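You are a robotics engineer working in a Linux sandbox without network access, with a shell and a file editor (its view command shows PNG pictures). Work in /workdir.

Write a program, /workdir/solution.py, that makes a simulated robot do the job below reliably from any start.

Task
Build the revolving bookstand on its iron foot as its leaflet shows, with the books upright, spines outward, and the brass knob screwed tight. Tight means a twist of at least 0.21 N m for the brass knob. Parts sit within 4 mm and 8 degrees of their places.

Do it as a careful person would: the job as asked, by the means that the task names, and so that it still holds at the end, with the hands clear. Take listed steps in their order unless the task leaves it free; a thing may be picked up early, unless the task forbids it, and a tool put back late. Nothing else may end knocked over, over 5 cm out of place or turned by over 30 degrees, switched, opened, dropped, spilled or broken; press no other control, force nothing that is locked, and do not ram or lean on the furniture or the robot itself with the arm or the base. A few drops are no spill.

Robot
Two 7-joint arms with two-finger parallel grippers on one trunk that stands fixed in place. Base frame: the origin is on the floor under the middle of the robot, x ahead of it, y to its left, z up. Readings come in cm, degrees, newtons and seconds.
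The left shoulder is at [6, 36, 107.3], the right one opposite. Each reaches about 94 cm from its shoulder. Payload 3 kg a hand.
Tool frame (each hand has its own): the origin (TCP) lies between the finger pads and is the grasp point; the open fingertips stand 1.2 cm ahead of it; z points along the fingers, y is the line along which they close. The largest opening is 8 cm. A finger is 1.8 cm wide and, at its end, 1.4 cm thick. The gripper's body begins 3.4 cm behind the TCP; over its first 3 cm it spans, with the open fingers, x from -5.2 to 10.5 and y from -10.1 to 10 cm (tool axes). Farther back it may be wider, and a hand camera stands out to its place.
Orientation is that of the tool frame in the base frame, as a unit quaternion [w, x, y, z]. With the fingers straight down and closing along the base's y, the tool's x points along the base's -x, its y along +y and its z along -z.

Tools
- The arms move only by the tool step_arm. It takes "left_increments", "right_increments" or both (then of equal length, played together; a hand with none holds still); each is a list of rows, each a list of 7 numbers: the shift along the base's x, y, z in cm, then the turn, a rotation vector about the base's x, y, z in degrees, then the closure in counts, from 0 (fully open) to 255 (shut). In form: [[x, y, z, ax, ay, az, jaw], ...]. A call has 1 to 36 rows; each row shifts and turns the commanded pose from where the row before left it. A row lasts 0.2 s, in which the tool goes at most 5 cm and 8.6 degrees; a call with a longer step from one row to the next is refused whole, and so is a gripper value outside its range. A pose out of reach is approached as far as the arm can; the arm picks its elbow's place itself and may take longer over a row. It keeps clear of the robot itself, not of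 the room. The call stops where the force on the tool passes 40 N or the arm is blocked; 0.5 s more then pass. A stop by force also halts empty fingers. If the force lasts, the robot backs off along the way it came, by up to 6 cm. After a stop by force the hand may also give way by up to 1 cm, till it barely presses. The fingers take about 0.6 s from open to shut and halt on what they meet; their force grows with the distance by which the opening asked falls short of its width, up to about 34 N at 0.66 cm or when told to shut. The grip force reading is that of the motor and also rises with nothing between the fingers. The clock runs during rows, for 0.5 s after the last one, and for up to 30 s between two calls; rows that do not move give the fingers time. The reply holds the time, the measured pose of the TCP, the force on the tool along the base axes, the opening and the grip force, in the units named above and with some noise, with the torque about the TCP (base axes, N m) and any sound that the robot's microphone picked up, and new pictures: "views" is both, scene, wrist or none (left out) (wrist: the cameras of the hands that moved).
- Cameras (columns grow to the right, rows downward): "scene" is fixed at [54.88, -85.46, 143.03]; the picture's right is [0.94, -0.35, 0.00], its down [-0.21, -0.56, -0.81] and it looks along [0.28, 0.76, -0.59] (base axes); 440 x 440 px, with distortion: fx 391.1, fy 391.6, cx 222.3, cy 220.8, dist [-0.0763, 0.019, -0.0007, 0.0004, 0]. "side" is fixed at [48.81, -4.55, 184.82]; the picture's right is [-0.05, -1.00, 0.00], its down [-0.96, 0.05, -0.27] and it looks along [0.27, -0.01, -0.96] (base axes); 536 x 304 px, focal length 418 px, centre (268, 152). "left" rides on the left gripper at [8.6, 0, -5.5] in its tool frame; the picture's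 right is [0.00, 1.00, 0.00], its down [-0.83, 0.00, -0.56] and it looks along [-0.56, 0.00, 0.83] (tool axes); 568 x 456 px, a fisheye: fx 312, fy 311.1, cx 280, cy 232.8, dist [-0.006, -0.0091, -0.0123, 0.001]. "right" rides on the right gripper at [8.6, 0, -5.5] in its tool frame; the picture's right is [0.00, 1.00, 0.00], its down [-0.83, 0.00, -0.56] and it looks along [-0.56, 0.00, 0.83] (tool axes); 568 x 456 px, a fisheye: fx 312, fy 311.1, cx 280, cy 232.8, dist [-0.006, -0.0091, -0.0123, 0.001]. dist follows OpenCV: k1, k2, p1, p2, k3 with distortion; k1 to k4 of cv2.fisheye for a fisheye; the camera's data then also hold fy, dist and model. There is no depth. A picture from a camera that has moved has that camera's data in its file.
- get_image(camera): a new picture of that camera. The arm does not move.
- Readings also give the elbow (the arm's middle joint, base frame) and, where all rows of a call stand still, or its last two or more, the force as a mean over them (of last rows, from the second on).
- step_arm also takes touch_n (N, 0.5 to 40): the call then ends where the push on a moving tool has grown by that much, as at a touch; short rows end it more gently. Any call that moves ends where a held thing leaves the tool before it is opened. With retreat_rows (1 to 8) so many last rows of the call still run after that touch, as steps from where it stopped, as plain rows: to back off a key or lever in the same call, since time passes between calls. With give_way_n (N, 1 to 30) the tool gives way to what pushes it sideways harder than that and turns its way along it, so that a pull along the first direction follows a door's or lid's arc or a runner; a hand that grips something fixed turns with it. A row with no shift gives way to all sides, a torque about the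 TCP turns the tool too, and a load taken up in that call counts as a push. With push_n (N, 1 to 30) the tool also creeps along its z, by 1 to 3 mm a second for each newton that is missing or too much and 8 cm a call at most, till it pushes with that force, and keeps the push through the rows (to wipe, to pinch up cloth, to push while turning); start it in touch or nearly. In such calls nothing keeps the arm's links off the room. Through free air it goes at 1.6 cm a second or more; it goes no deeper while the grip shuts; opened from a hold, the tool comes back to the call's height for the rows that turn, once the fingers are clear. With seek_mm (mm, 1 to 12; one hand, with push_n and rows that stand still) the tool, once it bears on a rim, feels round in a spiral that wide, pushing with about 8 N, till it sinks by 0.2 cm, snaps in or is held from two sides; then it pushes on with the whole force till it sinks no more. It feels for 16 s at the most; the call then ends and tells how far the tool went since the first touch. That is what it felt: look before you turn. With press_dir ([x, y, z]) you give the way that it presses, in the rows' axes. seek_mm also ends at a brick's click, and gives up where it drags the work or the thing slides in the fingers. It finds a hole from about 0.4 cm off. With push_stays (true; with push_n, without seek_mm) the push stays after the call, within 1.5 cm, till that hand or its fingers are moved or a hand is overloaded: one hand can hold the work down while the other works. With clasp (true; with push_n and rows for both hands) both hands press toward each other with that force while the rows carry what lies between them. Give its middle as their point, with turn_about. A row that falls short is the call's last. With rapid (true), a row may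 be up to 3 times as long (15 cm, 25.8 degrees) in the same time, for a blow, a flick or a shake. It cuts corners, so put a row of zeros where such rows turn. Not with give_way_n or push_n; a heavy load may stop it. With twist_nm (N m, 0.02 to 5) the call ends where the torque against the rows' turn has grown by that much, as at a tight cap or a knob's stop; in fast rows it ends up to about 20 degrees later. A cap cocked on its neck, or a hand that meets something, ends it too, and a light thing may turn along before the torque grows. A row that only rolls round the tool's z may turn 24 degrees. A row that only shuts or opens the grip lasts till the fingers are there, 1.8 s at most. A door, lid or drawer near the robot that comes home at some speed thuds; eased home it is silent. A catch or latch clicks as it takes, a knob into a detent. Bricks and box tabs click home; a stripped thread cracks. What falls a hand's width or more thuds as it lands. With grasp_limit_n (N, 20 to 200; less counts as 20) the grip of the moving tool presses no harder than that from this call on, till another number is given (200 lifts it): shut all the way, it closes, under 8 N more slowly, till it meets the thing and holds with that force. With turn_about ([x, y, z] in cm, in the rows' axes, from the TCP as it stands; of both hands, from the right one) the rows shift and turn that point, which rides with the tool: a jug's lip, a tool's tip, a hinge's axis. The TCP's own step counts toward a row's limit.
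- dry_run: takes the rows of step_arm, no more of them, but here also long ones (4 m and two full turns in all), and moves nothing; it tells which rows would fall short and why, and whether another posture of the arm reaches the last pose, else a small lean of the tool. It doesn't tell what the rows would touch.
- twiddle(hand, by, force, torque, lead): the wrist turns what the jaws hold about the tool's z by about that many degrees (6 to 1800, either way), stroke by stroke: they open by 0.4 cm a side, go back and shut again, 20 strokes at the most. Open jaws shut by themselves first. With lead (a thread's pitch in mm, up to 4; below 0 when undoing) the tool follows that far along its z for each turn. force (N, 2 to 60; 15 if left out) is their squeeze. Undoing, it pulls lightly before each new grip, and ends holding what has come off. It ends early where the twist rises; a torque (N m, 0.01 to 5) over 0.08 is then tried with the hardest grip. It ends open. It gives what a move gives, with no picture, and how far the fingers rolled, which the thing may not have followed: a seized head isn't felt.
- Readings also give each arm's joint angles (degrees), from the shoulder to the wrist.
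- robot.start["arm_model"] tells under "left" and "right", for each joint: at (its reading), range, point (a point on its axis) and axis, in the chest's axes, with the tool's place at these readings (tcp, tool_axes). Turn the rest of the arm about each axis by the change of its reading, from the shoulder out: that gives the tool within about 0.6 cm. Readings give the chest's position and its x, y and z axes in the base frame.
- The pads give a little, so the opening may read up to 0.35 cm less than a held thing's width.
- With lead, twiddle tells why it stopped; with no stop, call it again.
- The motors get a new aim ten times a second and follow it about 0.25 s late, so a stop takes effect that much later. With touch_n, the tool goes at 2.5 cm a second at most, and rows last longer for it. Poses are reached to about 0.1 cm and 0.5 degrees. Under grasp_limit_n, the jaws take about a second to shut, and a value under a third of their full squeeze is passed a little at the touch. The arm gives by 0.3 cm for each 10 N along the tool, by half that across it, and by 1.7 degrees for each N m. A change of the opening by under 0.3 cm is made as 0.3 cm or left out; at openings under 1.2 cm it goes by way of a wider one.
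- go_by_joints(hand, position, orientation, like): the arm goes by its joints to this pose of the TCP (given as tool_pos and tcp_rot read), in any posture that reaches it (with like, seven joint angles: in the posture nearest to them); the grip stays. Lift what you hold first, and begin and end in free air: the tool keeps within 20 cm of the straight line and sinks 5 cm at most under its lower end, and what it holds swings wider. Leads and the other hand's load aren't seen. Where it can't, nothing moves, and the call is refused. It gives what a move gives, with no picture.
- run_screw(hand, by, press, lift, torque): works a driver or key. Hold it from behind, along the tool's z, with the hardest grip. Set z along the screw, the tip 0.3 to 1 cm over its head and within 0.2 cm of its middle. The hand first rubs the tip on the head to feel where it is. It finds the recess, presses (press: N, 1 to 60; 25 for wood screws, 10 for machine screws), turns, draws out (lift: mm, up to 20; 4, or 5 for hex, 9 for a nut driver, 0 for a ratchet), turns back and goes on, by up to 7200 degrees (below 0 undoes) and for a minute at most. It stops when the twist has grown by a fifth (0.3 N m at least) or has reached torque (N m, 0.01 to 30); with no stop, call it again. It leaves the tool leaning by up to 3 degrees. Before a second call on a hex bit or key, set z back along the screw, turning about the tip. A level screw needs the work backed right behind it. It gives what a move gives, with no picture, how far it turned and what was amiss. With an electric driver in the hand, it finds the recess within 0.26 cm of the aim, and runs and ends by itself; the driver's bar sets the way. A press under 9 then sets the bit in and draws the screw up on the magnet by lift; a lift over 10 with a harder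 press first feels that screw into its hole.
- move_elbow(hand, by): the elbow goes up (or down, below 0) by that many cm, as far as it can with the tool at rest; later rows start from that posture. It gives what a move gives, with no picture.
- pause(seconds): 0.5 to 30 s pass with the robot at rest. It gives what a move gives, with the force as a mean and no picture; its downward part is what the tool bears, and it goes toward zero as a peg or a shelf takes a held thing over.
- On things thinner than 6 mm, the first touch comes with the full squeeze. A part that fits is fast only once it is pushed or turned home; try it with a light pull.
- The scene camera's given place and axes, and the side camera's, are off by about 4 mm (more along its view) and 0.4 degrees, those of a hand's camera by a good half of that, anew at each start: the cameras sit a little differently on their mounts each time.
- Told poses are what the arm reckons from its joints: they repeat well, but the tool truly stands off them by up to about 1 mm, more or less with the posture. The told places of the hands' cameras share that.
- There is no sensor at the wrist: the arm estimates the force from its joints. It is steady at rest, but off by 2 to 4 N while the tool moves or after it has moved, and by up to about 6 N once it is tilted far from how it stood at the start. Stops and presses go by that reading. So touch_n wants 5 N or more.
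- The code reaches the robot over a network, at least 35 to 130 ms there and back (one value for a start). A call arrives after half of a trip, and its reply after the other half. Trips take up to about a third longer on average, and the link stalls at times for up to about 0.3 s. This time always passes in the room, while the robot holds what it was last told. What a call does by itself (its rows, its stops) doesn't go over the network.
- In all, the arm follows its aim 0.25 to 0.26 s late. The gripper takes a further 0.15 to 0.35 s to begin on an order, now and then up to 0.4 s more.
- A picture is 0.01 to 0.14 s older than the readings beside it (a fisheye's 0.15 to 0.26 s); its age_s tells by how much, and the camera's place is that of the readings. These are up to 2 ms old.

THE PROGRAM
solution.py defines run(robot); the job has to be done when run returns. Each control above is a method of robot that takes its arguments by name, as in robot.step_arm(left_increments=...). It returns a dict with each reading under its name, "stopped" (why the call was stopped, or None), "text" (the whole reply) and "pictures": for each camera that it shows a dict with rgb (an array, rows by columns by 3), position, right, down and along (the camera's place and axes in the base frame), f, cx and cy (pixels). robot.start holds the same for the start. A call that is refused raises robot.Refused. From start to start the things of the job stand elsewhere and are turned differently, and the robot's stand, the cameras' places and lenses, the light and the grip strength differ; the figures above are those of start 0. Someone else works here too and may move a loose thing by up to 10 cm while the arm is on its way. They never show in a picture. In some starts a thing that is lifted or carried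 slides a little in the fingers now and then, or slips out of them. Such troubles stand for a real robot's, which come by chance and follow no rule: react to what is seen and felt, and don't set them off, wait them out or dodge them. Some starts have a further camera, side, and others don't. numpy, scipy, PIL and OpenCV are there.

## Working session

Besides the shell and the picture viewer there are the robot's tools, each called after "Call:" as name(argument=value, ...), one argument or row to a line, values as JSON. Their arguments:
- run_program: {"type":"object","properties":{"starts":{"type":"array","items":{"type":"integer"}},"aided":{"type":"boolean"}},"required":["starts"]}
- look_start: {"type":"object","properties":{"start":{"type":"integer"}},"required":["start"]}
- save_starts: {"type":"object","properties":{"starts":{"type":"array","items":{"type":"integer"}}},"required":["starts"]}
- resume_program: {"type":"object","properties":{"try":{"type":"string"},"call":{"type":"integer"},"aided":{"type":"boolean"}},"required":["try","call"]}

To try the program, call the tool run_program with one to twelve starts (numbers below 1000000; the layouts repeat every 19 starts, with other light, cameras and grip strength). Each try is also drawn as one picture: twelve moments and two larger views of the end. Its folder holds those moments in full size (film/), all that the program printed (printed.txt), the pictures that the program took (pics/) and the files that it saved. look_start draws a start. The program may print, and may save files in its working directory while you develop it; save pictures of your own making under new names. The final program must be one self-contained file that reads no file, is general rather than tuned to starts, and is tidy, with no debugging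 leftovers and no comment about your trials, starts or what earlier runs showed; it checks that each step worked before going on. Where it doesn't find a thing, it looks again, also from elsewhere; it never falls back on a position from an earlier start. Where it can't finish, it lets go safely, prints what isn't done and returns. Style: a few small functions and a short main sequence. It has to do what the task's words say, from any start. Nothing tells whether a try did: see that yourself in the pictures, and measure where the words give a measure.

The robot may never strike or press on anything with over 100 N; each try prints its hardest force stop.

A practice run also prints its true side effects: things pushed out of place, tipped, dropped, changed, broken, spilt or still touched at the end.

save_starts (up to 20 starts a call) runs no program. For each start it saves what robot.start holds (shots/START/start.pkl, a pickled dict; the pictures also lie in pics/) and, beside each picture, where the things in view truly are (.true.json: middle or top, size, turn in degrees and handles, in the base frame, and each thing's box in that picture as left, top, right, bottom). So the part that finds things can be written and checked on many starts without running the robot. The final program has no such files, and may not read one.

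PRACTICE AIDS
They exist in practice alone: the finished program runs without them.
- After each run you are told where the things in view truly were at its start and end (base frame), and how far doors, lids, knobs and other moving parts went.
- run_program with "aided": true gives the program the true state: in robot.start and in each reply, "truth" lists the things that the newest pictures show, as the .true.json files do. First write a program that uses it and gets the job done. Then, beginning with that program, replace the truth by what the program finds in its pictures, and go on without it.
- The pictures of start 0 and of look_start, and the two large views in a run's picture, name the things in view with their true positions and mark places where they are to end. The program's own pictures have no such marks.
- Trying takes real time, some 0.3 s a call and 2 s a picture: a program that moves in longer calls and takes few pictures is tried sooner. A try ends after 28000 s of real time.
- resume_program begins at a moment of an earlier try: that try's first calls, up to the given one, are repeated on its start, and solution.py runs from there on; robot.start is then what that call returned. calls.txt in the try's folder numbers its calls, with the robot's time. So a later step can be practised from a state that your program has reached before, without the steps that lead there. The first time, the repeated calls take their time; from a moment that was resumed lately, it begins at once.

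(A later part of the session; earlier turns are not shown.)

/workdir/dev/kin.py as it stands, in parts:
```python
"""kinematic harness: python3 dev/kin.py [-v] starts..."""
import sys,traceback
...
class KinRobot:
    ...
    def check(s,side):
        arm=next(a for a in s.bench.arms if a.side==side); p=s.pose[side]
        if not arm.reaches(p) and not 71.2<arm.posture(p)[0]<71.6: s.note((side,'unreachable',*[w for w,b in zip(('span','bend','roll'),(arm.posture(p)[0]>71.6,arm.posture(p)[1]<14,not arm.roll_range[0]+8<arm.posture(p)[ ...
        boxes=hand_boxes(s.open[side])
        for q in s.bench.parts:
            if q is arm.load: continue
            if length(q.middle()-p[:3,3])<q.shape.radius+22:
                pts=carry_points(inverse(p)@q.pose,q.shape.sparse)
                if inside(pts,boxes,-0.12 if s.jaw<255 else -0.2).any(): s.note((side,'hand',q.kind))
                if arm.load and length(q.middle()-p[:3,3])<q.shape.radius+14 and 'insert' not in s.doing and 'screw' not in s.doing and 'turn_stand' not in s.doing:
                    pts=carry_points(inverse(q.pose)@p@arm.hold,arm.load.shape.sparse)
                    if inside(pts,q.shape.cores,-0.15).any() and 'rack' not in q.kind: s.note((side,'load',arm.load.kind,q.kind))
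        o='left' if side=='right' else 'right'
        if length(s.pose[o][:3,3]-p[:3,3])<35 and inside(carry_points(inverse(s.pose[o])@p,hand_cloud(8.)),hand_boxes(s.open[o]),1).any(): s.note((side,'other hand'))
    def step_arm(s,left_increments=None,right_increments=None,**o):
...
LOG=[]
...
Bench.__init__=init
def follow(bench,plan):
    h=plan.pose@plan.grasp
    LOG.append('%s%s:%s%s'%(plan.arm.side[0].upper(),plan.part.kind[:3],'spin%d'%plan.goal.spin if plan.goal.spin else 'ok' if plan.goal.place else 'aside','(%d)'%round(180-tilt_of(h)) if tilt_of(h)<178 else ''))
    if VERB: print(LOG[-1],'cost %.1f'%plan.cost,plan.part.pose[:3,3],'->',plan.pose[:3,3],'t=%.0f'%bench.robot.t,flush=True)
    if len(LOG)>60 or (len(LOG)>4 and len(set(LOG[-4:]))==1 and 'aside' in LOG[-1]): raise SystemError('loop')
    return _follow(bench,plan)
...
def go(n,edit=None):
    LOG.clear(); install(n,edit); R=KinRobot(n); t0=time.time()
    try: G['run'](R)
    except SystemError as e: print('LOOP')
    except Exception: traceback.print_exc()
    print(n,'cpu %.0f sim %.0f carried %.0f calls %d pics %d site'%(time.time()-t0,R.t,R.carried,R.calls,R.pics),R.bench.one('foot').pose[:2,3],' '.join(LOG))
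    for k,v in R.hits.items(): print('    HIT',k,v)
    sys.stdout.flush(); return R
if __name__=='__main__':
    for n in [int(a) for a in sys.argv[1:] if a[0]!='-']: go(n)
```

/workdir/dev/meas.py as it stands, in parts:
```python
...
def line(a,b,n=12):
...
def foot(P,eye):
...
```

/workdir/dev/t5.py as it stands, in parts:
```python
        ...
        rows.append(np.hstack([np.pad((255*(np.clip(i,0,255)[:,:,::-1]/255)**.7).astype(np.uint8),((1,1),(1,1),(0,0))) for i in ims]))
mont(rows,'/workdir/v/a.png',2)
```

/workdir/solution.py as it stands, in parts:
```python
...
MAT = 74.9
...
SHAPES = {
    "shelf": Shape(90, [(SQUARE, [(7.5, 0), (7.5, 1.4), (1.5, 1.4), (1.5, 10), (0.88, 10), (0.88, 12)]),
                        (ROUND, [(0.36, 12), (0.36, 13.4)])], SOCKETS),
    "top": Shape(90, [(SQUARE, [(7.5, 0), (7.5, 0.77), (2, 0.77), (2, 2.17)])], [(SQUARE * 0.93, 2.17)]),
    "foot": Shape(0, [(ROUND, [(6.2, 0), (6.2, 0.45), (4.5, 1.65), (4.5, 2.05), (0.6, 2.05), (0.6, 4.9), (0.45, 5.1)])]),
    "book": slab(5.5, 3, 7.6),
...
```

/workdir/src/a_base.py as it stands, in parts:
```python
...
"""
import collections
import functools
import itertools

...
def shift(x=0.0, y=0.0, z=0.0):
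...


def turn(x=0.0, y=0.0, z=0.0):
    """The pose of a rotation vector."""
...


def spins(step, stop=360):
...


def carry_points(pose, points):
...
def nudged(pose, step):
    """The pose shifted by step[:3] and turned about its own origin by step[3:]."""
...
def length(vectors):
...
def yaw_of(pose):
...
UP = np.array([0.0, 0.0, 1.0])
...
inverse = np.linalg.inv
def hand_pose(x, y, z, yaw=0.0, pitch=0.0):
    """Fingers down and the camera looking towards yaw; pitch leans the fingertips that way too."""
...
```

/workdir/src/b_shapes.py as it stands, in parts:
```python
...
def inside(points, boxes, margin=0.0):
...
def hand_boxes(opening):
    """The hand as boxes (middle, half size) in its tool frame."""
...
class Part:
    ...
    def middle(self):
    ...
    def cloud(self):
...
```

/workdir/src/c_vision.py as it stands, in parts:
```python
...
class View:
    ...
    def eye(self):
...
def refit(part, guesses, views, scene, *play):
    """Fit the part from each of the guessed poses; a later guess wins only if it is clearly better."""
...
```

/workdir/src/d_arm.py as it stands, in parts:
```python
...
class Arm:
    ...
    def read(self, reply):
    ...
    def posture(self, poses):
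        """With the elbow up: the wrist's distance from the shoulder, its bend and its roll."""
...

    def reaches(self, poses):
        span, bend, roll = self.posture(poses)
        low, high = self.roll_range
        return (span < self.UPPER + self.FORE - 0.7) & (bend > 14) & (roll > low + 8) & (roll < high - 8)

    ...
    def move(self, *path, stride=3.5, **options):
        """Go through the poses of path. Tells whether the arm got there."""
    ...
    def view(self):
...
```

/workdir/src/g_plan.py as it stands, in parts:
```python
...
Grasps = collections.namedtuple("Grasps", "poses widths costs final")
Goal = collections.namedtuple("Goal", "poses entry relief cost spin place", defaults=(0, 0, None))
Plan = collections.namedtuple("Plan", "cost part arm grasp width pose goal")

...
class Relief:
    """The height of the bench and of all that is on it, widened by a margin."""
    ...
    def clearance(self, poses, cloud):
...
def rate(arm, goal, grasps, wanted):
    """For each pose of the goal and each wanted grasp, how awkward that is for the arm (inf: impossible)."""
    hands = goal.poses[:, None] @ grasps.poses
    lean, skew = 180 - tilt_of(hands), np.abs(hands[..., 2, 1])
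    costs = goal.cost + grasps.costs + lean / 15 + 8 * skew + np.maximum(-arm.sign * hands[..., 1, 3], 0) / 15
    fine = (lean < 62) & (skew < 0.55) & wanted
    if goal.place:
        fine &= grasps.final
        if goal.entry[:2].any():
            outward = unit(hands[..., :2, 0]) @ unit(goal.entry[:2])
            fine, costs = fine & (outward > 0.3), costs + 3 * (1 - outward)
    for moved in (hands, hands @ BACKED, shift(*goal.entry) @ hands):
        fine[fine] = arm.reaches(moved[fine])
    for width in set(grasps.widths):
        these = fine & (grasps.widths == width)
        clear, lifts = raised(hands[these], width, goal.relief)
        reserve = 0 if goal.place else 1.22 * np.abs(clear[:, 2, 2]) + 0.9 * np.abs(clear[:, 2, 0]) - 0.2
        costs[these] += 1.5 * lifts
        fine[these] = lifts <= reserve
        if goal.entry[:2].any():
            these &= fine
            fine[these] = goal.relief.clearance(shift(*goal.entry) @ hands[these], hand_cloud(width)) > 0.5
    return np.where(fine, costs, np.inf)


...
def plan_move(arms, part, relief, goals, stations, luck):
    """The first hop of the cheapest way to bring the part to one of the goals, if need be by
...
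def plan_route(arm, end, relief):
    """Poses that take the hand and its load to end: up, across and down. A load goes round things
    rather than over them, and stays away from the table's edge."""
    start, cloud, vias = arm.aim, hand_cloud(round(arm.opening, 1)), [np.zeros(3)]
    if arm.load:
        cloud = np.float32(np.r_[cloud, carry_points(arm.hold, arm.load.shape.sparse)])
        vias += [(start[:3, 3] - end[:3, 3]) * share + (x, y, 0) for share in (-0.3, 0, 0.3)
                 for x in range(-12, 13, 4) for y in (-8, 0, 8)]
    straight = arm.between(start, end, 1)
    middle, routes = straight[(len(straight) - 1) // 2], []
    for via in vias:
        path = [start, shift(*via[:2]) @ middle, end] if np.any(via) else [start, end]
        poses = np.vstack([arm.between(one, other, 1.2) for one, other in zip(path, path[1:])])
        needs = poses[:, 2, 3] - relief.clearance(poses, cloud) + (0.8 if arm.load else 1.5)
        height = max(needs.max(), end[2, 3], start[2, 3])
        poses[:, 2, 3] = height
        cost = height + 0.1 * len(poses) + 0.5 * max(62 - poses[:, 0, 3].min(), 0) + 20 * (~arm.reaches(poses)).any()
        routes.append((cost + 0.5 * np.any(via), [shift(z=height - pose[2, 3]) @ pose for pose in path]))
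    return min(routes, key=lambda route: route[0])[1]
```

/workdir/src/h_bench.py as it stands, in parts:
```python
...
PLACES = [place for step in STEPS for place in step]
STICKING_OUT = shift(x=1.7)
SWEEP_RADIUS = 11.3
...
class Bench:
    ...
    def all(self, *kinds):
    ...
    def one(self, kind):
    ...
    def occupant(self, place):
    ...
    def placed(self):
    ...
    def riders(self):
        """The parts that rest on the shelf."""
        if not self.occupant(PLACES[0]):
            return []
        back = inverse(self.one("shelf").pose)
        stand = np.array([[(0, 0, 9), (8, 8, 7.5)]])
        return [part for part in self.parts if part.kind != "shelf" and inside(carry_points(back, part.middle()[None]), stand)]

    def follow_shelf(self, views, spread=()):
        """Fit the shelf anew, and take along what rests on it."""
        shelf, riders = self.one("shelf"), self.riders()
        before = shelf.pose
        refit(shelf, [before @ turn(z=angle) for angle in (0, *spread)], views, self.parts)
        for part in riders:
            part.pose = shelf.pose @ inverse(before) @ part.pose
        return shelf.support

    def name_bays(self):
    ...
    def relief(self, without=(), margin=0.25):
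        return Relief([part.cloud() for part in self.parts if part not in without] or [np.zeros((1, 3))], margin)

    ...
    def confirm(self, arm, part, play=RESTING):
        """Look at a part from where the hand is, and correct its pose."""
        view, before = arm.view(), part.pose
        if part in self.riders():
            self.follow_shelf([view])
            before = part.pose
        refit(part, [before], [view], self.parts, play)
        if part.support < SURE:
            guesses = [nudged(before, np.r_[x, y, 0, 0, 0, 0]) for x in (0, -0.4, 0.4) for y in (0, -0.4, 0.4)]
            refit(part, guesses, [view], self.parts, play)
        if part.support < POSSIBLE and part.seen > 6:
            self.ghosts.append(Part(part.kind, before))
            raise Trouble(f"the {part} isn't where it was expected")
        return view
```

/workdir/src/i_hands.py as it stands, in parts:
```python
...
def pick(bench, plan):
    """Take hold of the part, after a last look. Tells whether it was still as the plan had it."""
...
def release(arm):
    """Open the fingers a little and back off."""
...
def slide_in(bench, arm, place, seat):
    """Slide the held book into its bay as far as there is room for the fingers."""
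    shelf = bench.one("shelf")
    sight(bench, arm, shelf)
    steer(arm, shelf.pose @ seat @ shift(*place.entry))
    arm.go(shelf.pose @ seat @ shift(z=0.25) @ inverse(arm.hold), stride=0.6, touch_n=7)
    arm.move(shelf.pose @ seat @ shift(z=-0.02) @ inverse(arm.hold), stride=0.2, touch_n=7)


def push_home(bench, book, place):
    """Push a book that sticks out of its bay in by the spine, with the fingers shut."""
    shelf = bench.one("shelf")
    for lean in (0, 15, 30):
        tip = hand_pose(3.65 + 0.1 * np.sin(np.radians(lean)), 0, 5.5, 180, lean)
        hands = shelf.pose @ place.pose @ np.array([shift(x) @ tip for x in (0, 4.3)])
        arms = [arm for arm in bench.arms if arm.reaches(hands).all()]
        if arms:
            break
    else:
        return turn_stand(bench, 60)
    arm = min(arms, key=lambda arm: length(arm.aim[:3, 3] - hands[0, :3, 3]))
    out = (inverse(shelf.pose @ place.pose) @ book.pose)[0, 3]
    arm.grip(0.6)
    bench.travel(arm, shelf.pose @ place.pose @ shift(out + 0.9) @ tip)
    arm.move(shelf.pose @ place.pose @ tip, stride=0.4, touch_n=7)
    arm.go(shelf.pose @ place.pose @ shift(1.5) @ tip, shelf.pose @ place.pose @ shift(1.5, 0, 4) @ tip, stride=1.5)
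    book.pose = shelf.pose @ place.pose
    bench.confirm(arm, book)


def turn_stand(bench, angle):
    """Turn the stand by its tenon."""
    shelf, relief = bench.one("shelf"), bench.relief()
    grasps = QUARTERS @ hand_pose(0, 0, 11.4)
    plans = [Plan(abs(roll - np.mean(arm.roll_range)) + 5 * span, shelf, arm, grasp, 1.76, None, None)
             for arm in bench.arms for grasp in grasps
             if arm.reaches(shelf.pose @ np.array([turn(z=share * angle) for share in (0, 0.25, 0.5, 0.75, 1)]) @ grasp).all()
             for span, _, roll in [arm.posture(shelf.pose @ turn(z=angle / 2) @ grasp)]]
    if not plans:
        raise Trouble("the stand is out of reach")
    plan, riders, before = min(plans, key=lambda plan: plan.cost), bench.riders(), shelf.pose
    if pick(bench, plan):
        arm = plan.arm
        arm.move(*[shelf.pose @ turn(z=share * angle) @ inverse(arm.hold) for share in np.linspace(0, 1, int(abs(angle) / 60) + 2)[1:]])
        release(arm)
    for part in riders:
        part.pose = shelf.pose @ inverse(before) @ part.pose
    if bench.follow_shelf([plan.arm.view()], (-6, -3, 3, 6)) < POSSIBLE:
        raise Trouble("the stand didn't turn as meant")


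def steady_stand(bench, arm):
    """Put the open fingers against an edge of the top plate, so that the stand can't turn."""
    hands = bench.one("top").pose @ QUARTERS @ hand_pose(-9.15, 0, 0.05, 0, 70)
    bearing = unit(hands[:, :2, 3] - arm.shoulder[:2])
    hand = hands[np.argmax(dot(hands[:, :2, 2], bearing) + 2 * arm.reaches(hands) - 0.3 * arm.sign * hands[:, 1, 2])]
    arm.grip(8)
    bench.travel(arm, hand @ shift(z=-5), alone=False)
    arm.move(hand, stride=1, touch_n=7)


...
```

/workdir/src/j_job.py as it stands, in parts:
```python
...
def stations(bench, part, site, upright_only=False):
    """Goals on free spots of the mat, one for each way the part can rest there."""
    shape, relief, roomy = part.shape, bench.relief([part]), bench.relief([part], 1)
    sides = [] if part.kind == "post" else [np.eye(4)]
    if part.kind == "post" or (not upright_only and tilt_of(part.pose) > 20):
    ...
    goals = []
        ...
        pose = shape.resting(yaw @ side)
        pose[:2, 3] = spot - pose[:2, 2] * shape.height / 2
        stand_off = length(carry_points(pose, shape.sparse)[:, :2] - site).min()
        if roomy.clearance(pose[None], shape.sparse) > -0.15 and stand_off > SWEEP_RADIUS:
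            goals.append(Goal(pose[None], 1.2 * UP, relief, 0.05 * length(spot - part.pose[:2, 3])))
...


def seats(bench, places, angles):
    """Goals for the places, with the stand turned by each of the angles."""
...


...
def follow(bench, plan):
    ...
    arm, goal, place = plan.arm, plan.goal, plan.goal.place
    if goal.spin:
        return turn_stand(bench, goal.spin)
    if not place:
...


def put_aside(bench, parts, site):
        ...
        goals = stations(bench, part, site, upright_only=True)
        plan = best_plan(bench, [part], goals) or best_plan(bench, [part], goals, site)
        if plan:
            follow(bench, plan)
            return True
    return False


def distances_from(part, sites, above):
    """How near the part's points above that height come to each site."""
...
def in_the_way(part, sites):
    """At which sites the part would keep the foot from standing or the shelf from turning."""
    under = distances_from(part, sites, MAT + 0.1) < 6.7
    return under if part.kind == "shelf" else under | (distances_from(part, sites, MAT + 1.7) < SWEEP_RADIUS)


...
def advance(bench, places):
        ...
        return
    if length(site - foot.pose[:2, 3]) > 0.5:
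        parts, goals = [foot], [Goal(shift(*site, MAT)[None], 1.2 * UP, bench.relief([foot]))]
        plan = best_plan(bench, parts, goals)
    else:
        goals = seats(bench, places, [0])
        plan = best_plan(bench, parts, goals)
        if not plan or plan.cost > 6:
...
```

```bash
cd /workdir; sed -i 's/reserve = 0 if goal.place else/reserve = 0.05 if goal.place else/' src/g_plan.py; cd dev; export OMP_NUM_THREADS=1; (timeout 560 python3 kin.py 38 40 41 42 43 44 45 46 47 > /tmp/k_a.txt 2>&1 &) ; timeout 560 python3 kin.py 39 48 49 50 51 52 53 54 55 56 > /tmp/k_b.txt 2>&1; sleep 15; cat /tmp/k_a.txt /tmp/k_b.txt | grep -v HIT | cut -c1-600; cat /tmp/k_a.txt /tmp/k_b.txt | grep HIT | sed 's/ [0-9]*$//; s/.left., //; s/.right., //' | sort | uniq -c | sort -rn | head -40
```

```text
Done.
38 cpu 32 sim 902 carried 224 calls 373 pics 145 site [74.12 -4.19] Lshe:ok Ldiv:ok Ldiv:ok Ldiv:spin45 Ldiv:ok Ldiv:aside(15) Rdiv:ok Rpos:ok Rpos:ok Rpos:ok(15) Rpos:ok(15) Lboo:spin45 Lboo:ok Rboo:spin45 Rboo:ok Rboo:spin-105 Rboo:ok Rboo:ok Rboo:ok Rboo:spin15 Rboo:ok Rboo:ok Lboo:ok Rtop:ok(15) Rkno:ok
no way to take the yellow book to its place
no way to take the yellow book to its place
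no way to take the yellow book to its place
no way to take the yellow book to its place
no way to take the yellow book to its place
no way to take the yellow book to its place
no way to take the yellow book to its place
Not in place: yellow book, top, knob
40 cpu 46 sim 1091 carried 184 calls 437 pics 202 site [ 73.9  -15.44] Rshe:ok(30) Ldiv:ok(15) Ldiv:spin45(15) Ldiv:ok(15) Ldiv:spin90(15) Ldiv:ok(15) Ldiv:aside(15) Ldiv:spin90(15) Ldiv:ok(15) Rpos:ok Rpos:ok Rpos:ok Rpos:ok(15) Rboo:spin15 Rboo:ok Rboo:ok Rboo:spin-75 Rboo:ok Rboo:ok Rboo:ok Lboo:ok Rboo:spin15 Rboo:ok
Done.
41 cpu 37 sim 1016 carried 231 calls 407 pics 151 site [78. -4.] Rfoo:aside(15) Lshe:ok(15) Ldiv:ok Ldiv:ok Ldiv:spin90 Ldiv:ok Ldiv:aside(15) Ldiv:spin90 Ldiv:ok Rpos:ok Rpos:ok Rpos:ok(15) Rpos:ok(30) Rboo:ok Rboo:ok Rboo:ok Lboo:spin-15 Lboo:ok Lboo:spin15 Lboo:ok Rboo:spin60 Rboo:ok Rboo:spin60 Rboo:ok Lboo:ok Rtop:ok(15) Rkno:ok
Done.
42 cpu 41 sim 1069 carried 261 calls 441 pics 165 site [ 72. -15.] Rboo:aside Rfoo:aside Lshe:ok(15) Ldiv:ok Ldiv:spin45 Ldiv:ok Ldiv:spin90 Ldiv:ok Ldiv:aside(15) Ldiv:spin90 Ldiv:ok Rpos:ok Rpos:ok Rpos:ok Rpos:ok(15) Rboo:aside Rboo:spin-30 Rboo:ok Rboo:aside Rboo:ok Rboo:ok Rboo:ok Rboo:ok Lboo:ok Rboo:spin60 Rboo:ok Rboo:aside Rboo:ok Rtop:ok Rkno:ok
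Done.
43 cpu 48 sim 1164 carried 270 calls 479 pics 173 site [80. -9.] Rfoo:aside(15) Lshe:ok(30) Ldiv:ok(15) Ldiv:spin45(15) Ldiv:ok(15) Ldiv:spin90(15) Ldiv:ok(15) Ldiv:aside(15) Rdiv:spin-90 Rdiv:ok Rpos:ok Rpos:ok Rpos:ok(30) Rpos:ok(30) Rboo:spin15 Rboo:ok Rboo:aside Rboo:spin15 Rboo:aside Rboo:ok Lboo:spin75 Lboo:ok Rboo:aside Rboo:spin15 Rboo:ok Rboo:spin75 Rboo:ok Lboo:spin15 Lboo:ok Rboo:spin75 Rboo:ok Rboo:spin15 Rboo:ok Rtop:ok Rkno:ok
no way to take the knob to its place
no way to take the knob to its place
no way to take the knob to its place
no way to take the knob to its place
no way to take the knob to its place
no way to take the knob to its place
no way to take the knob to its place
Not in place: knob
44 cpu 47 sim 1194 carried 212 calls 481 pics 216 site [76.28  0.57] Lshe:ok Ldiv:ok Ldiv:ok Ldiv:ok Ldiv:aside(15) Ldiv:spin90(15) Ldiv:ok(15) Rpos:ok Rpos:ok Rpos:ok(15) Rpos:spin-60(15) Rpos:ok(15) Rboo:ok Lboo:spin-30 Lboo:ok Lboo:spin15 Lboo:ok Rboo:ok Lboo:spin15 Lboo:ok Rboo:spin60 Rboo:ok Lboo:spin30 Lboo:ok Rboo:spin60 Rboo:ok Rtop:ok
Done.
45 cpu 48 sim 1174 carried 262 calls 478 pics 171 site [78. -7.] Rboo:aside Rfoo:aside(30) Lshe:ok(15) Ldiv:ok Ldiv:spin75 Ldiv:ok Ldiv:spin90 Ldiv:ok Ldiv:aside(15) Ldiv:spin90 Ldiv:ok Rpos:ok Rpos:ok Rpos:ok(15) Rpos:ok(30) Lboo:spin75 Lboo:ok Rboo:spin30 Rboo:ok Rboo:spin75 Rboo:ok Rboo:aside Lboo:ok Lboo:spin75 Lboo:ok Rboo:spin30 Rboo:ok Lboo:spin60 Lboo:ok Rboo:aside Rboo:spin30 Rboo:ok Rtop:ok Rkno:ok
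Done.
46 cpu 43 sim 1092 carried 242 calls 441 pics 161 site [78. -4.] Rfoo:aside(15) Lshe:ok(15) Ldiv:ok Ldiv:spin45 Ldiv:ok Ldiv:spin90 Ldiv:ok Ldiv:spin90 Ldiv:ok Rpos:ok Rpos:ok Rpos:ok(15) Rpos:ok(30) Rboo:spin-75 Rboo:ok Lboo:spin-45 Lboo:ok Lboo:ok Rboo:ok Lboo:spin30 Lboo:ok Rboo:aside Rboo:spin60 Rboo:ok Lboo:spin30 Lboo:ok Rboo:spin60 Rboo:ok Rtop:ok(15) Rkno:aside(30) Rkno:ok
Done.
47 cpu 43 sim 1080 carried 252 calls 441 pics 161 site [77.77 -2.24] Lshe:ok(15) Ldiv:ok Ldiv:ok Ldiv:spin75 Ldiv:ok Ldiv:aside(15) Ldiv:spin90 Ldiv:ok Rpos:ok Rpos:ok Rpos:ok(15) Rpos:spin-90(15) Rpos:ok(15) Rboo:spin30 Rboo:ok Lboo:ok Lboo:spin-15 Lboo:ok Rboo:spin75 Rboo:ok Rboo:spin120 Rboo:ok Lboo:aside Lboo:ok Lboo:spin-15 Lboo:ok Rboo:aside Rboo:spin60 Rboo:ok Rtop:ok(15) Rkno:ok
Done.
39 cpu 46 sim 1119 carried 264 calls 456 pics 167 site [79. -7.] Rfoo:aside(15) Lshe:ok(15) Ldiv:ok(15) Ldiv:spin45(15) Ldiv:ok(15) Ldiv:spin90(15) Ldiv:ok(15) Ldiv:aside(15) Ldiv:spin90(15) Ldiv:ok(15) Rpos:ok Rpos:ok Rpos:ok(15) Rpos:ok(30) Rboo:ok Lboo:spin-45 Lboo:ok Rboo:spin-15 Rboo:ok Rboo:spin15 Rboo:ok Rboo:spin75 Rboo:ok Lboo:aside Lboo:ok Rboo:spin90 Rboo:ok Lboo:aside Lboo:ok Rtop:ok Rkno:aside(15) Rkno:ok
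Done.
48 cpu 43 sim 1144 carried 278 calls 455 pics 163 site [78. -5.] Rkno:aside Rfoo:aside(30) Lshe:ok(15) Ldiv:ok Ldiv:ok Ldiv:spin90 Ldiv:ok Ldiv:spin90 Ldiv:ok Rpos:ok Rpos:ok Rpos:ok(15) Rpos:ok(30) Lboo:spin120 Lboo:ok Rboo:spin15 Rboo:aside Rboo:ok Lboo:spin75 Lboo:ok Rboo:spin15 Rboo:ok Rboo:spin75 Lboo:ok Lboo:ok Rboo:spin-105 Rboo:ok Lboo:aside Rboo:ok Rtop:ok Rkno:ok
Done.
49 cpu 42 sim 1087 carried 243 calls 449 pics 165 site [78. -5.] Rboo:aside Rfoo:aside(30) Lshe:ok(15) Ldiv:ok Ldiv:spin45 Ldiv:ok Ldiv:spin90 Ldiv:ok Ldiv:aside(15) Ldiv:spin90 Ldiv:ok Rpos:ok Rpos:ok Rpos:ok(15) Rpos:ok(30) Rboo:ok Lboo:spin-30 Lboo:ok Rboo:spin30 Rboo:ok Lboo:spin15 Lboo:ok Lboo:ok Rboo:spin30 Rboo:ok Lboo:spin45 Lboo:ok Rboo:spin45 Rboo:ok Rtop:ok(15) Rkno:aside(30) Rkno:ok
Done.
50 cpu 43 sim 1087 carried 258 calls 438 pics 163 site [77. -2.] Rfoo:aside(30) Lshe:ok(15) Ldiv:ok Ldiv:ok Ldiv:spin30 Ldiv:ok Ldiv:spin90 Ldiv:ok Rpos:ok Rpos:ok Rpos:ok(15) Rpos:spin-90 Rpos:ok Rboo:ok Lboo:ok Rboo:aside Rboo:spin30 Rboo:aside Rboo:ok Lboo:aside Lboo:ok Lboo:ok Rboo:spin90 Rboo:ok Rboo:spin90 Rboo:ok Lboo:aside Lboo:ok Rtop:ok(15) Rkno:ok
Done.
51 cpu 38 sim 1042 carried 244 calls 413 pics 153 site [78. -7.] Rfoo:aside(15) Lshe:ok(15) Ldiv:ok Ldiv:spin60 Ldiv:ok Ldiv:spin90 Ldiv:ok Ldiv:aside(15) Ldiv:spin90 Ldiv:ok Rpos:ok Rpos:ok Rpos:ok(15) Rpos:ok(30) Rboo:ok Lboo:aside Rboo:ok Rboo:ok Lboo:ok Lboo:ok Rboo:spin30 Rboo:ok Rboo:spin75 Rboo:ok Lboo:ok Rtop:ok Rkno:ok
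LOOP
52 cpu 36 sim 770 carried 195 calls 328 pics 124 site [73.93 -4.67] Lshe:ok Lboo:aside Ldiv:ok Ldiv:ok Ldiv:spin60 Ldiv:ok Ldiv:aside(15) Ldiv:spin90 Ldiv:ok Rpos:ok Rpos:ok Rpos:ok Rpos:ok(15) Rboo:spin-15 Rboo:ok Lboo:spin-60 Lboo:ok Lboo:ok Rboo:spin30 Rboo:ok Rboo:spin60 Rboo:ok Lboo:aside Lboo:aside Lboo:aside Lboo:aside
Done.
53 cpu 46 sim 1175 carried 265 calls 472 pics 171 site [76. -9.] Rboo:aside Rfoo:aside Lshe:ok(15) Ldiv:ok Ldiv:spin60 Ldiv:ok Ldiv:spin90 Ldiv:ok Ldiv:aside(15) Ldiv:spin90 Ldiv:ok Rpos:ok Rpos:ok Rpos:ok(15) Rpos:ok(15) Rboo:ok Rboo:aside Rboo:ok Rboo:ok Rboo:ok Rboo:ok Lboo:aside(45) Lboo:spin15 Lboo:ok Rboo:spin75 Rboo:ok Lboo:aside Lboo:spin15 Lboo:ok Rtop:ok(15) Lkno:aside Rkno:ok
Done.
54 cpu 44 sim 1110 carried 255 calls 451 pics 167 site [78.  4.] Lfoo:aside(30) Lshe:ok Ldiv:ok Ldiv:ok Ldiv:spin15 Ldiv:ok Ldiv:aside(15) Ldiv:spin90 Ldiv:ok Rpos:ok Rpos:ok(15) Rpos:spin45 Rpos:ok Rpos:spin75(15) Rpos:ok(15) Rboo:spin-75 Rboo:ok Lboo:spin-30 Lboo:ok Rboo:spin15 Rboo:ok Lboo:aside Lboo:ok Lboo:ok Rboo:spin75 Rboo:ok Lboo:spin15 Lboo:ok Rboo:spin75 Rboo:ok Rtop:ok(15) Rkno:aside(30) Lkno:ok
Done.
55 cpu 43 sim 1094 carried 252 calls 454 pics 165 site [78.41 -6.4 ] Lshe:ok(15) Ldiv:ok(15) Ldiv:ok(15) Ldiv:spin120 Ldiv:ok Ldiv:aside(15) Ldiv:spin90 Ldiv:ok Rpos:ok Rpos:ok Rpos:ok(15) Rpos:ok(30) Rboo:spin-15 Rboo:ok Lboo:aside Lboo:spin-90 Lboo:ok Lboo:ok Rboo:aside Rboo:spin30 Rboo:ok Rboo:spin75 Lboo:ok Rboo:spin15 Rboo:ok Rboo:spin75 Rboo:ok Rboo:spin15 Lboo:aside Lboo:ok Rtop:ok(30) Rkno:ok
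Done.
56 cpu 35 sim 1026 carried 231 calls 411 pics 151 site [76.84 -3.58] Lshe:ok(15) Ldiv:ok Ldiv:spin15 Ldiv:ok Ldiv:spin-45 Ldiv:ok Ldiv:aside(15) Rdiv:ok Rpos:ok Rpos:ok Rpos:ok(15) Rpos:ok(30) Rboo:ok Rboo:spin15 Rboo:ok Lboo:spin45 Lboo:ok Rboo:spin45 Rboo:ok Lboo:spin45 Lboo:ok Rboo:spin45 Rboo:ok Rboo:spin75 Rboo:ok Lboo:ok Rtop:ok Rkno:ok
     38     HIT ('push_home', 'hand', 'post')
     38     HIT ('push_home', 'hand', 'book')
     33     HIT ('push_home', 'hand', 'divider')
     29     HIT ('pick>travel>park', 'unreachable', 'span')
     15     HIT ('turn_stand>pick>travel>park', 'unreachable', 'span')
     15     HIT ('screw_on', 'other hand')
     13     HIT ('turn_stand>pick>travel', 'unreachable', 'span')
     12     HIT ('pick>travel', 'unreachable', 'span')
     11     HIT ('tour>park', 'unreachable', 'span')
      8     HIT ('travel', 'unreachable', 'span')
      8     HIT ('carry>travel', 'unreachable', 'span')
      5     HIT ('screw_on>insert', 'other hand')
      4     HIT ('set_down', 'load', 'foot', 'mat')
      4     HIT ('set_down', 'load', 'divider', 'mat')
      3     HIT ('carry>travel', 'load', 'top', 'book')
      2     HIT ('tour>park', 'unreachable', 'bend')
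      2     HIT ('set_down', 'load', 'book', 'mat')
      2     HIT ('screw_on>steady_stand>travel', 'unreachable', 'bend')
      2     HIT ('pick>travel', 'unreachable', 'bend')
      2     HIT ('carry>travel', 'unreachable', 'roll')
      2     HIT ('carry', 'load', 'top', 'shelf')
      1     HIT ('travel>park', 'unreachable', 'span')
      1     HIT ('push_home>travel>park', 'unreachable', 'span')
      1     HIT ('push_home>travel', 'unreachable', 'span')
      1     HIT ('pick>travel', 'unreachable', 'roll')
      1     HIT ('carry>travel', 'unreachable', 'span', 'roll')
      1     HIT ('carry>travel', 'unreachable', 'bend')
      1     HIT ('carry>travel', 'load', 'top', 'post')
      1     HIT ('carry', 'load', 'knob', 'mat')
      1     HIT ('', 'unreachable', 'span')
```

```bash
cd /workdir; python3 - <<'EOF'
import re
def sub(path,old,new,cnt=1):
    s=open(path).read(); assert s.count(old)>=1,(path,old); open(path,'w').write(s.replace(old,new) if cnt==0 else s.replace(old,new,cnt))
sub('src/a_base.py','import collections\n','import collections\nimport contextlib\n')
sub('src/g_plan.py','''Goal = collections.namedtuple("Goal", "poses entry relief cost spin place", defaults=(0, 0, None))
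Plan = collections.namedtuple("Plan", "cost part arm grasp width pose goal")''','''Goal = collections.namedtuple("Goal", "poses entry relief cost place", defaults=(0, None))
Plan = collections.namedtuple("Plan", "cost part arm grasp width pose goal spin", defaults=(None, None, 0))''')
sub('src/g_plan.py','''        height = max(needs.max(), end[2, 3], start[2, 3])
        poses[:, 2, 3] = height
        cost = height + 0.1 * len(poses) + 0.5 * max(62 - poses[:, 0, 3].min(), 0) + 20 * (~arm.reaches(poses)).any()
        routes.append((cost + 0.5 * np.any(via), [shift(z=height - pose[2, 3]) @ pose for pose in path]))
''','''        height = max(needs.max(), min(end[2, 3], start[2, 3]))
        poses[:, 2, 3] = height
        cost = height + 0.1 * len(poses) + 0.5 * max(62 - poses[:, 0, 3].min(), 0) + 20 * (~arm.reaches(poses, 0.1)).any()
        routes.append((cost + 0.5 * np.any(via), [shift(z=max(height - pose[2, 3], 0)) @ pose for pose in path]))
''')
sub('src/d_arm.py','def reaches(self, poses):','def reaches(self, poses, reserve=0.7):')
sub('src/d_arm.py','self.FORE - 0.7)','self.FORE - reserve)')
sub('src/h_bench.py','''    def follow_shelf(self, views, spread=()):
        """Fit the shelf anew, and take along what rests on it."""
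        shelf, riders = self.one("shelf"), self.riders()
        before = shelf.pose
        refit(shelf, [before @ turn(z=angle) for angle in (0, *spread)], views, self.parts)
        for part in riders:
            part.pose = shelf.pose @ inverse(before) @ part.pose
        return shelf.support
''','''    @contextlib.contextmanager
    def moving_shelf(self):
        """What rests on the shelf goes along with what is done to its pose meanwhile."""
        shelf, riders = self.one("shelf"), self.riders()
        before = shelf.pose
        try:
            yield shelf
        finally:
            for part in riders:
                part.pose = shelf.pose @ inverse(before) @ part.pose

    def spin(self, angle):
        """Think of the stand as turned by the angle."""
        with self.moving_shelf() as shelf:
            shelf.pose = shelf.pose @ turn(z=angle)

    def follow_shelf(self, views, spread=()):
        with self.moving_shelf() as shelf:
            refit(shelf, [shelf.pose @ turn(z=angle) for angle in (0, *spread)], views, self.parts)
        return shelf.support
''')
sub('src/h_bench.py','''        return [part for part in self.parts if part.kind != "shelf" and inside(carry_points(back, part.middle()[None]), stand)]''',
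'''        held = [arm.load for arm in self.arms]
        return [part for part in self.parts if part.kind != "shelf" and part not in held
                and inside(carry_points(back, part.middle()[None]), stand)]''')
sub('src/h_bench.py','''        return Relief([part.cloud() for part in self.parts if part not in without] or [np.zeros((1, 3))], margin)''',
'''        clouds = [part.cloud() for part in self.parts if part not in without and part.kind != "table"]
        return Relief(clouds or [np.zeros((1, 3))], margin)''')
sub('src/h_bench.py','''        view, before = arm.view(), part.pose
        if part in self.riders():
            self.follow_shelf([view])
            before = part.pose
        refit(part, [before], [view], self.parts, play)
        if part.support < SURE:
            guesses = [nudged(before, np.r_[x, y, 0, 0, 0, 0]) for x in (0, -0.4, 0.4) for y in (0, -0.4, 0.4)]
            refit(part, guesses, [view], self.parts, play)
''','''        view = arm.view()
        if part in self.riders():
            self.follow_shelf([view])
        before = part.pose
        with self.moving_shelf() if part.kind == "shelf" else contextlib.nullcontext():
            refit(part, [before], [view], self.parts, play)
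            if part.support < SURE:
                guesses = [nudged(before, np.r_[x, y, 0, 0, 0, 0]) for x in (0, -0.4, 0.4) for y in (0, -0.4, 0.4)]
                refit(part, guesses, [view], self.parts, play)
''')
sub('src/i_hands.py','for lean in (0, 15, 30):','for lean in (15, 30, 5):')
sub('src/i_hands.py','''shelf, arm, grasp, 1.76, None, None)''','''shelf, arm, grasp, 1.76)''')
sub('src/i_hands.py','''    plan, riders, before = min(plans, key=lambda plan: plan.cost), bench.riders(), shelf.pose
    if pick(bench, plan):
        arm = plan.arm
        arm.move(*[shelf.pose @ turn(z=share * angle) @ inverse(arm.hold) for share in np.linspace(0, 1, int(abs(angle) / 60) + 2)[1:]])
        release(arm)
    for part in riders:
        part.pose = shelf.pose @ inverse(before) @ part.pose
    if bench.follow_shelf([plan.arm.view()], (-6, -3, 3, 6)) < POSSIBLE:
''','''    plan = min(plans, key=lambda plan: plan.cost)
    arm = plan.arm
    if pick(bench, plan):
        with bench.moving_shelf():
            arm.move(*[arm.aim @ turn(z=-step) for step in np.linspace(0, angle, int(abs(angle) / 60) + 2)[1:]])
            release(arm)
    if bench.follow_shelf([arm.view()], (-6, -3, 3, 6)) < POSSIBLE:
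''')
sub('src/i_hands.py','shelf, relief = bench.one("shelf"), bench.relief()\n    grasps','shelf = bench.one("shelf")\n    grasps')
sub('src/i_hands.py','hand_pose(-9.15, 0, 0.05, 0, 70)','hand_pose(-9.15, 0, 0.2, 0, 76)')
s=open('src/j_job.py').read()
a=s.index('def seats('); b=s.index('def follow(')
s=s[:a]+'''def seats(bench, places):
    """Goals for the places."""
    base, kind, goals = bench.base(places[0]), places[0].kind, []
    relief = bench.relief(bench.all(kind) if COUNTS[kind] == 1 else ())
    for place in places:
        pose = base.pose @ place.pose @ (STICKING_OUT if kind == "book" else np.eye(4))
        entry = np.round(pose[:3, :3] @ place.entry, 1)
        if kind != "book" or relief.clearance(shift(*entry) @ pose[None], 1.2 * SHAPES[kind].sparse) > 0.1:
            goals.append(Goal(pose @ spins(15, 90 if kind == "shelf" else 1), entry, relief, 0, place))
    return goals


def covered(bench, part):
    """Whether the shelf hangs over some of the part."""
    if part.kind == "shelf" or not bench.occupant(PLACES[0]):
        return False
    points = carry_points(inverse(bench.one("shelf").pose) @ part.pose, part.shape.sparse)
    return inside(points, np.array([[(0, 0, -2), (7.8, 7.8, 2)]])).any()


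def best_plan(bench, parts, find_goals, angles=(0,), site=None):
    """The best plan for any of the parts, with the stand first turned by one of the angles. With
    the stand's site given, a plan may go by way of stations."""
    plans = []
    for angle in sorted(angles, key=abs):
        effort = (4 + abs(angle) / 45) * bool(angle)
        if any(plan.cost < effort + (2 if site is None else 25) for plan in plans):
            break
        with bench.turned(angle):
            goals = find_goals()
            for part in parts:
                plan = goals and plan_move(bench.arms, part, bench.relief([part]), goals,
                                           [] if site is None else stations(bench, part, site), bench.luck)
                if plan:
                    plans.append(plan._replace(cost=plan.cost + effort + 30 * covered(bench, part), spin=angle))
    return min(plans, key=lambda plan: plan.cost, default=None)


'''+s[b:]
s=s.replace('''    if goal.spin:
        return turn_stand(bench, goal.spin)''','''    if plan.spin:
        return turn_stand(bench, plan.spin)''')
s=s.replace('''        plan = best_plan(bench, [part], goals) or best_plan(bench, [part], goals, site)''','''        plan = best_plan(bench, [part], lambda: goals) or best_plan(bench, [part], lambda: goals, site=site)''')
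a=s.index('    if length(site - foot.pose[:2, 3]) > 0.5:'); b=s.index('    if plan:\n        return follow(bench, plan)\n    neighbours')
s=s[:a]+'''    if length(site - foot.pose[:2, 3]) > 0.5:
        plan = best_plan(bench, [foot], lambda: [Goal(shift(*site, MAT)[None], 1.2 * UP, bench.relief([foot]))])
    else:
        task = bench, parts, lambda: seats(bench, places), [0] if kind == "shelf" else range(-165, 181, 15)
        plan = best_plan(*task) or best_plan(*task, site)
'''+s[b:]
s=s.replace('''    under = distances_from(part, sites, MAT + 0.1) < 6.7
    return under if part.kind == "shelf" else under | (distances_from(part, sites, MAT + 1.7) < SWEEP_RADIUS)''',
'''    under = distances_from(part, sites, MAT + 0.1) < {"top": 8.3, "knob": 14}.get(part.kind, 6.7)
    return under if part.kind == "shelf" else under | (distances_from(part, sites, MAT + 1.7) < SWEEP_RADIUS)''')
s=s.replace('''stand_off > SWEEP_RADIUS:''','''not in_the_way(Part(part.kind, pose), site[None]):''')
s=s.replace('''        stand_off = length(carry_points(pose, shape.sparse)[:, :2] - site).min()\n''','')
open('src/j_job.py','w').write(s)
sub('src/h_bench.py','''    def spin(self, angle):
        """Think of the stand as turned by the angle."""
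        with self.moving_shelf() as shelf:
            shelf.pose = shelf.pose @ turn(z=angle)
''','''    @contextlib.contextmanager
    def turned(self, angle):
        """Think of the stand as turned by the angle for a while."""
        poses = [part.pose for part in self.parts]
        with self.moving_shelf() as shelf:
            shelf.pose = shelf.pose @ turn(z=angle)
        yield
        for part, pose in zip(self.parts, poses):
            part.pose = pose
''')
sub('dev/kin.py',"'spin%d'%plan.goal.spin if plan.goal.spin","'spin%d'%plan.spin if plan.spin")
sub('dev/kin.py',"if not arm.reaches(p) and not 71.2<arm.posture(p)[0]<71.6:","if not arm.reaches(p,0.1):")
sub('dev/kin.py',"arm.posture(p)[0]>71.6","arm.posture(p)[0]>71.8")
sub('dev/kin.py',"hand_boxes(s.open[o]),1)","hand_boxes(s.open[o]),.6)")
sub('dev/kin.py',"if inside(pts,boxes,-0.12 if s.jaw<255 else -0.2).any():","if inside(pts,boxes,-0.12 if s.jaw<255 else -0.2).any() and not('push_home' in s.doing and q.kind=='book'):")
sub('dev/kin.py',"and 'rack' not in q.kind:","and 'rack' not in q.kind and q.kind!='mat':")
sub('dev/kin.py',"' '.join(LOG))","' '.join(LOG) if '-l' in sys.argv else 'spins %d aside %s'%(sum('spin' in l for l in LOG),[l[:4] for l in LOG if 'aside' in l]))")
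EOF
cat > dev/kall.sh <<'EOF'
cd /workdir/dev; export OMP_NUM_THREADS=1
python3 kin.py $1 38 40 41 42 43 44 45 46 47 > /tmp/k_a.txt 2>&1 &
python3 kin.py $1 39 48 49 50 51 52 53 54 55 56 > /tmp/k_b.txt 2>&1; wait
cat /tmp/k_a.txt /tmp/k_b.txt | grep -v HIT | grep -v '^Done' | uniq | cut -c1-400; cat /tmp/k_a.txt /tmp/k_b.txt | grep HIT | sed 's/ [0-9]*$//; s/.left., //; s/.right., //' | sort | uniq -c | sort -rn | head -30
EOF
sh dev/kall.sh
```

```text
38 cpu 31 sim 946 carried 240 calls 394 pics 149 site [74.12 -4.19] spins 7 aside ['Ldiv']
no way to take the yellow book to its place
Not in place: yellow book, top, knob
40 cpu 106 sim 1107 carried 181 calls 447 pics 203 site [ 73.9  -15.44] spins 7 aside ['Ldiv']
41 cpu 35 sim 1031 carried 239 calls 425 pics 157 site [78. -4.] spins 9 aside ['Rfoo', 'Ldiv']
42 cpu 35 sim 1066 carried 267 calls 449 pics 165 site [ 69. -15.] spins 5 aside ['Rboo', 'Rfoo', 'Ldiv', 'Rboo', 'Rboo']
43 cpu 46 sim 1148 carried 259 calls 472 pics 173 site [78. -4.] spins 11 aside ['Rboo', 'Rfoo', 'Ldiv', 'Rboo', 'Rboo']
44 cpu 33 sim 986 carried 241 calls 413 pics 157 site [76.28  0.57] spins 7 aside ['Rkno', 'Ldiv', 'Rkno']
45 cpu 43 sim 1095 carried 267 calls 457 pics 167 site [78. -7.] spins 8 aside ['Rboo', 'Rfoo', 'Ldiv', 'Rboo', 'Rboo']
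46 cpu 39 sim 1070 carried 242 calls 440 pics 163 site [77. -3.] spins 10 aside ['Rfoo', 'Rboo', 'Rkno']
47 cpu 42 sim 1032 carried 256 calls 424 pics 159 site [77.77 -2.24] spins 8 aside ['Ldiv', 'Lboo', 'Rboo']
39 cpu 45 sim 1087 carried 265 calls 456 pics 167 site [79. -7.] spins 8 aside ['Rkno', 'Rfoo', 'Ldiv', 'Rboo', 'Lboo']
48 cpu 32 sim 1026 carried 274 calls 421 pics 155 site [78. -5.] spins 6 aside ['Rkno', 'Rfoo', 'Lboo']
49 cpu 39 sim 1112 carried 259 calls 460 pics 169 site [78. -5.] spins 11 aside ['Rboo', 'Rkno', 'Rfoo', 'Ldiv']
50 cpu 37 sim 1160 carried 278 calls 484 pics 173 site [77. -2.] spins 6 aside ['Rfoo', 'Rboo', 'Lboo']
51 cpu 39 sim 1064 carried 243 calls 448 pics 163 site [78. -7.] spins 10 aside ['Rfoo', 'Ldiv', 'Lboo']
LOOP
52 cpu 60 sim 729 carried 193 calls 316 pics 122 site [73.93 -4.67] spins 5 aside ['Lboo', 'Ldiv', 'Lboo', 'Lboo', 'Lboo', 'Lboo']
53 cpu 41 sim 1086 carried 262 calls 452 pics 169 site [76. -9.] spins 7 aside ['Rboo', 'Rfoo', 'Ldiv', 'Rboo', 'Lboo', 'Lkno']
54 cpu 36 sim 995 carried 245 calls 414 pics 157 site [78.  4.] spins 7 aside ['Lfoo', 'Ldiv', 'Rkno']
55 cpu 45 sim 1050 carried 252 calls 447 pics 163 site [78.41 -6.4 ] spins 10 aside ['Ldiv', 'Lboo', 'Rboo']
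56 cpu 33 sim 991 carried 236 calls 407 pics 151 site [76.84 -3.58] spins 8 aside ['Ldiv']
      4     HIT ('carry>travel', 'unreachable', 'span')
      3     HIT ('tour>park', 'unreachable', 'bend')
      3     HIT ('screw_on>steady_stand>travel', 'unreachable', 'bend')
      3     HIT ('pick>travel', 'unreachable', 'span')
      3     HIT ('pick>travel', 'unreachable', 'bend')
      1     HIT ('pick>travel', 'unreachable', 'roll')
      1     HIT ('carry>travel', 'unreachable', 'bend')
```

```bash
cd /workdir; cat > dev/k3.py <<'EOF'
from kin import *
def draw(B):
    im=np.uint8(np.clip((B.relief(margin=0).heights-73)*16,0,255))[::-1,::-1]; im=cv2.cvtColor(cv2.resize(im,None,fx=2,fy=2,interpolation=0),8)
    px=lambda p:(int((45-p[1])*8),int((100-p[0])*8))
    for q in B.all('book','knob'):
        cv2.putText(im,str(q)[:3],px(q.middle()),0,.45,(0,255,0)); cv2.line(im,px(q.middle()),px(q.middle()+4*q.pose[:3,0]),(0,0,255))
    return im
if __name__=='__main__':
    ims=[]
    for n in (40,52):
        R=go(n); ims.append(draw(R.bench)); print([(str(q),q.pose[:3,3],round(yaw_of(q.pose))) for q in R.bench.all('book') if q not in R.bench.placed()])
        pickle.dump([(q.kind,q.pose,q.colour,q.misfits) for q in R.bench.parts],open(f'/tmp/stuck{n}.pkl','wb'))
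    cv2.imwrite('/workdir/v/a.png',np.vstack(ims))
EOF
cd dev; python3 k3.py -v 2>&1 | grep -v "no way" | tail -12 | cut -c1-250
```

```text
Rboo:spin-60 cost 5.3 [ 61.3  -32.46  74.99] -> [ 76.07 -10.53  78.34] t=496
Rboo:ok cost 0.0 [ 61.3  -32.46  74.99] -> [ 76.07 -10.53  78.34] t=517
Lboo:spin-60 cost 6.0 [64.89 18.82 74.92] -> [67.22 -7.89 78.34] t=561
Lboo:ok cost 0.7 [64.89 18.82 74.92] -> [67.22 -7.89 78.34] t=573
Rboo:ok cost 0.1 [ 63.48 -26.56  74.94] -> [69.14 -0.66 78.33] t=627
Lboo:aside cost 1.8 [63.   8.  74.9] -> [68.   13.25 74.9 ] t=662
Lboo:aside cost 0.8 [68.   13.25 74.9 ] -> [68.   13.25 74.9 ] t=692
Lboo:aside cost 2.7 [68.   13.25 74.9 ] -> [67.   19.25 74.9 ] t=711
Lboo:aside cost 2.3 [67.   19.25 74.9 ] -> [68.  18.5 74.9] t=729
LOOP
52 cpu 63 sim 729 carried 193 calls 316 pics 122 site [73.93 -4.67] spins 5 aside ['Lboo', 'Ldiv', 'Lboo', 'Lboo', 'Lboo', 'Lboo']
[('green book', array([88.24, -0.45, 74.88]), 86), ('yellow book', array([67.  , 19.25, 74.9 ]), 120), ('yellow book', array([ 68.06, -37.58,  74.95]), 83)]
```

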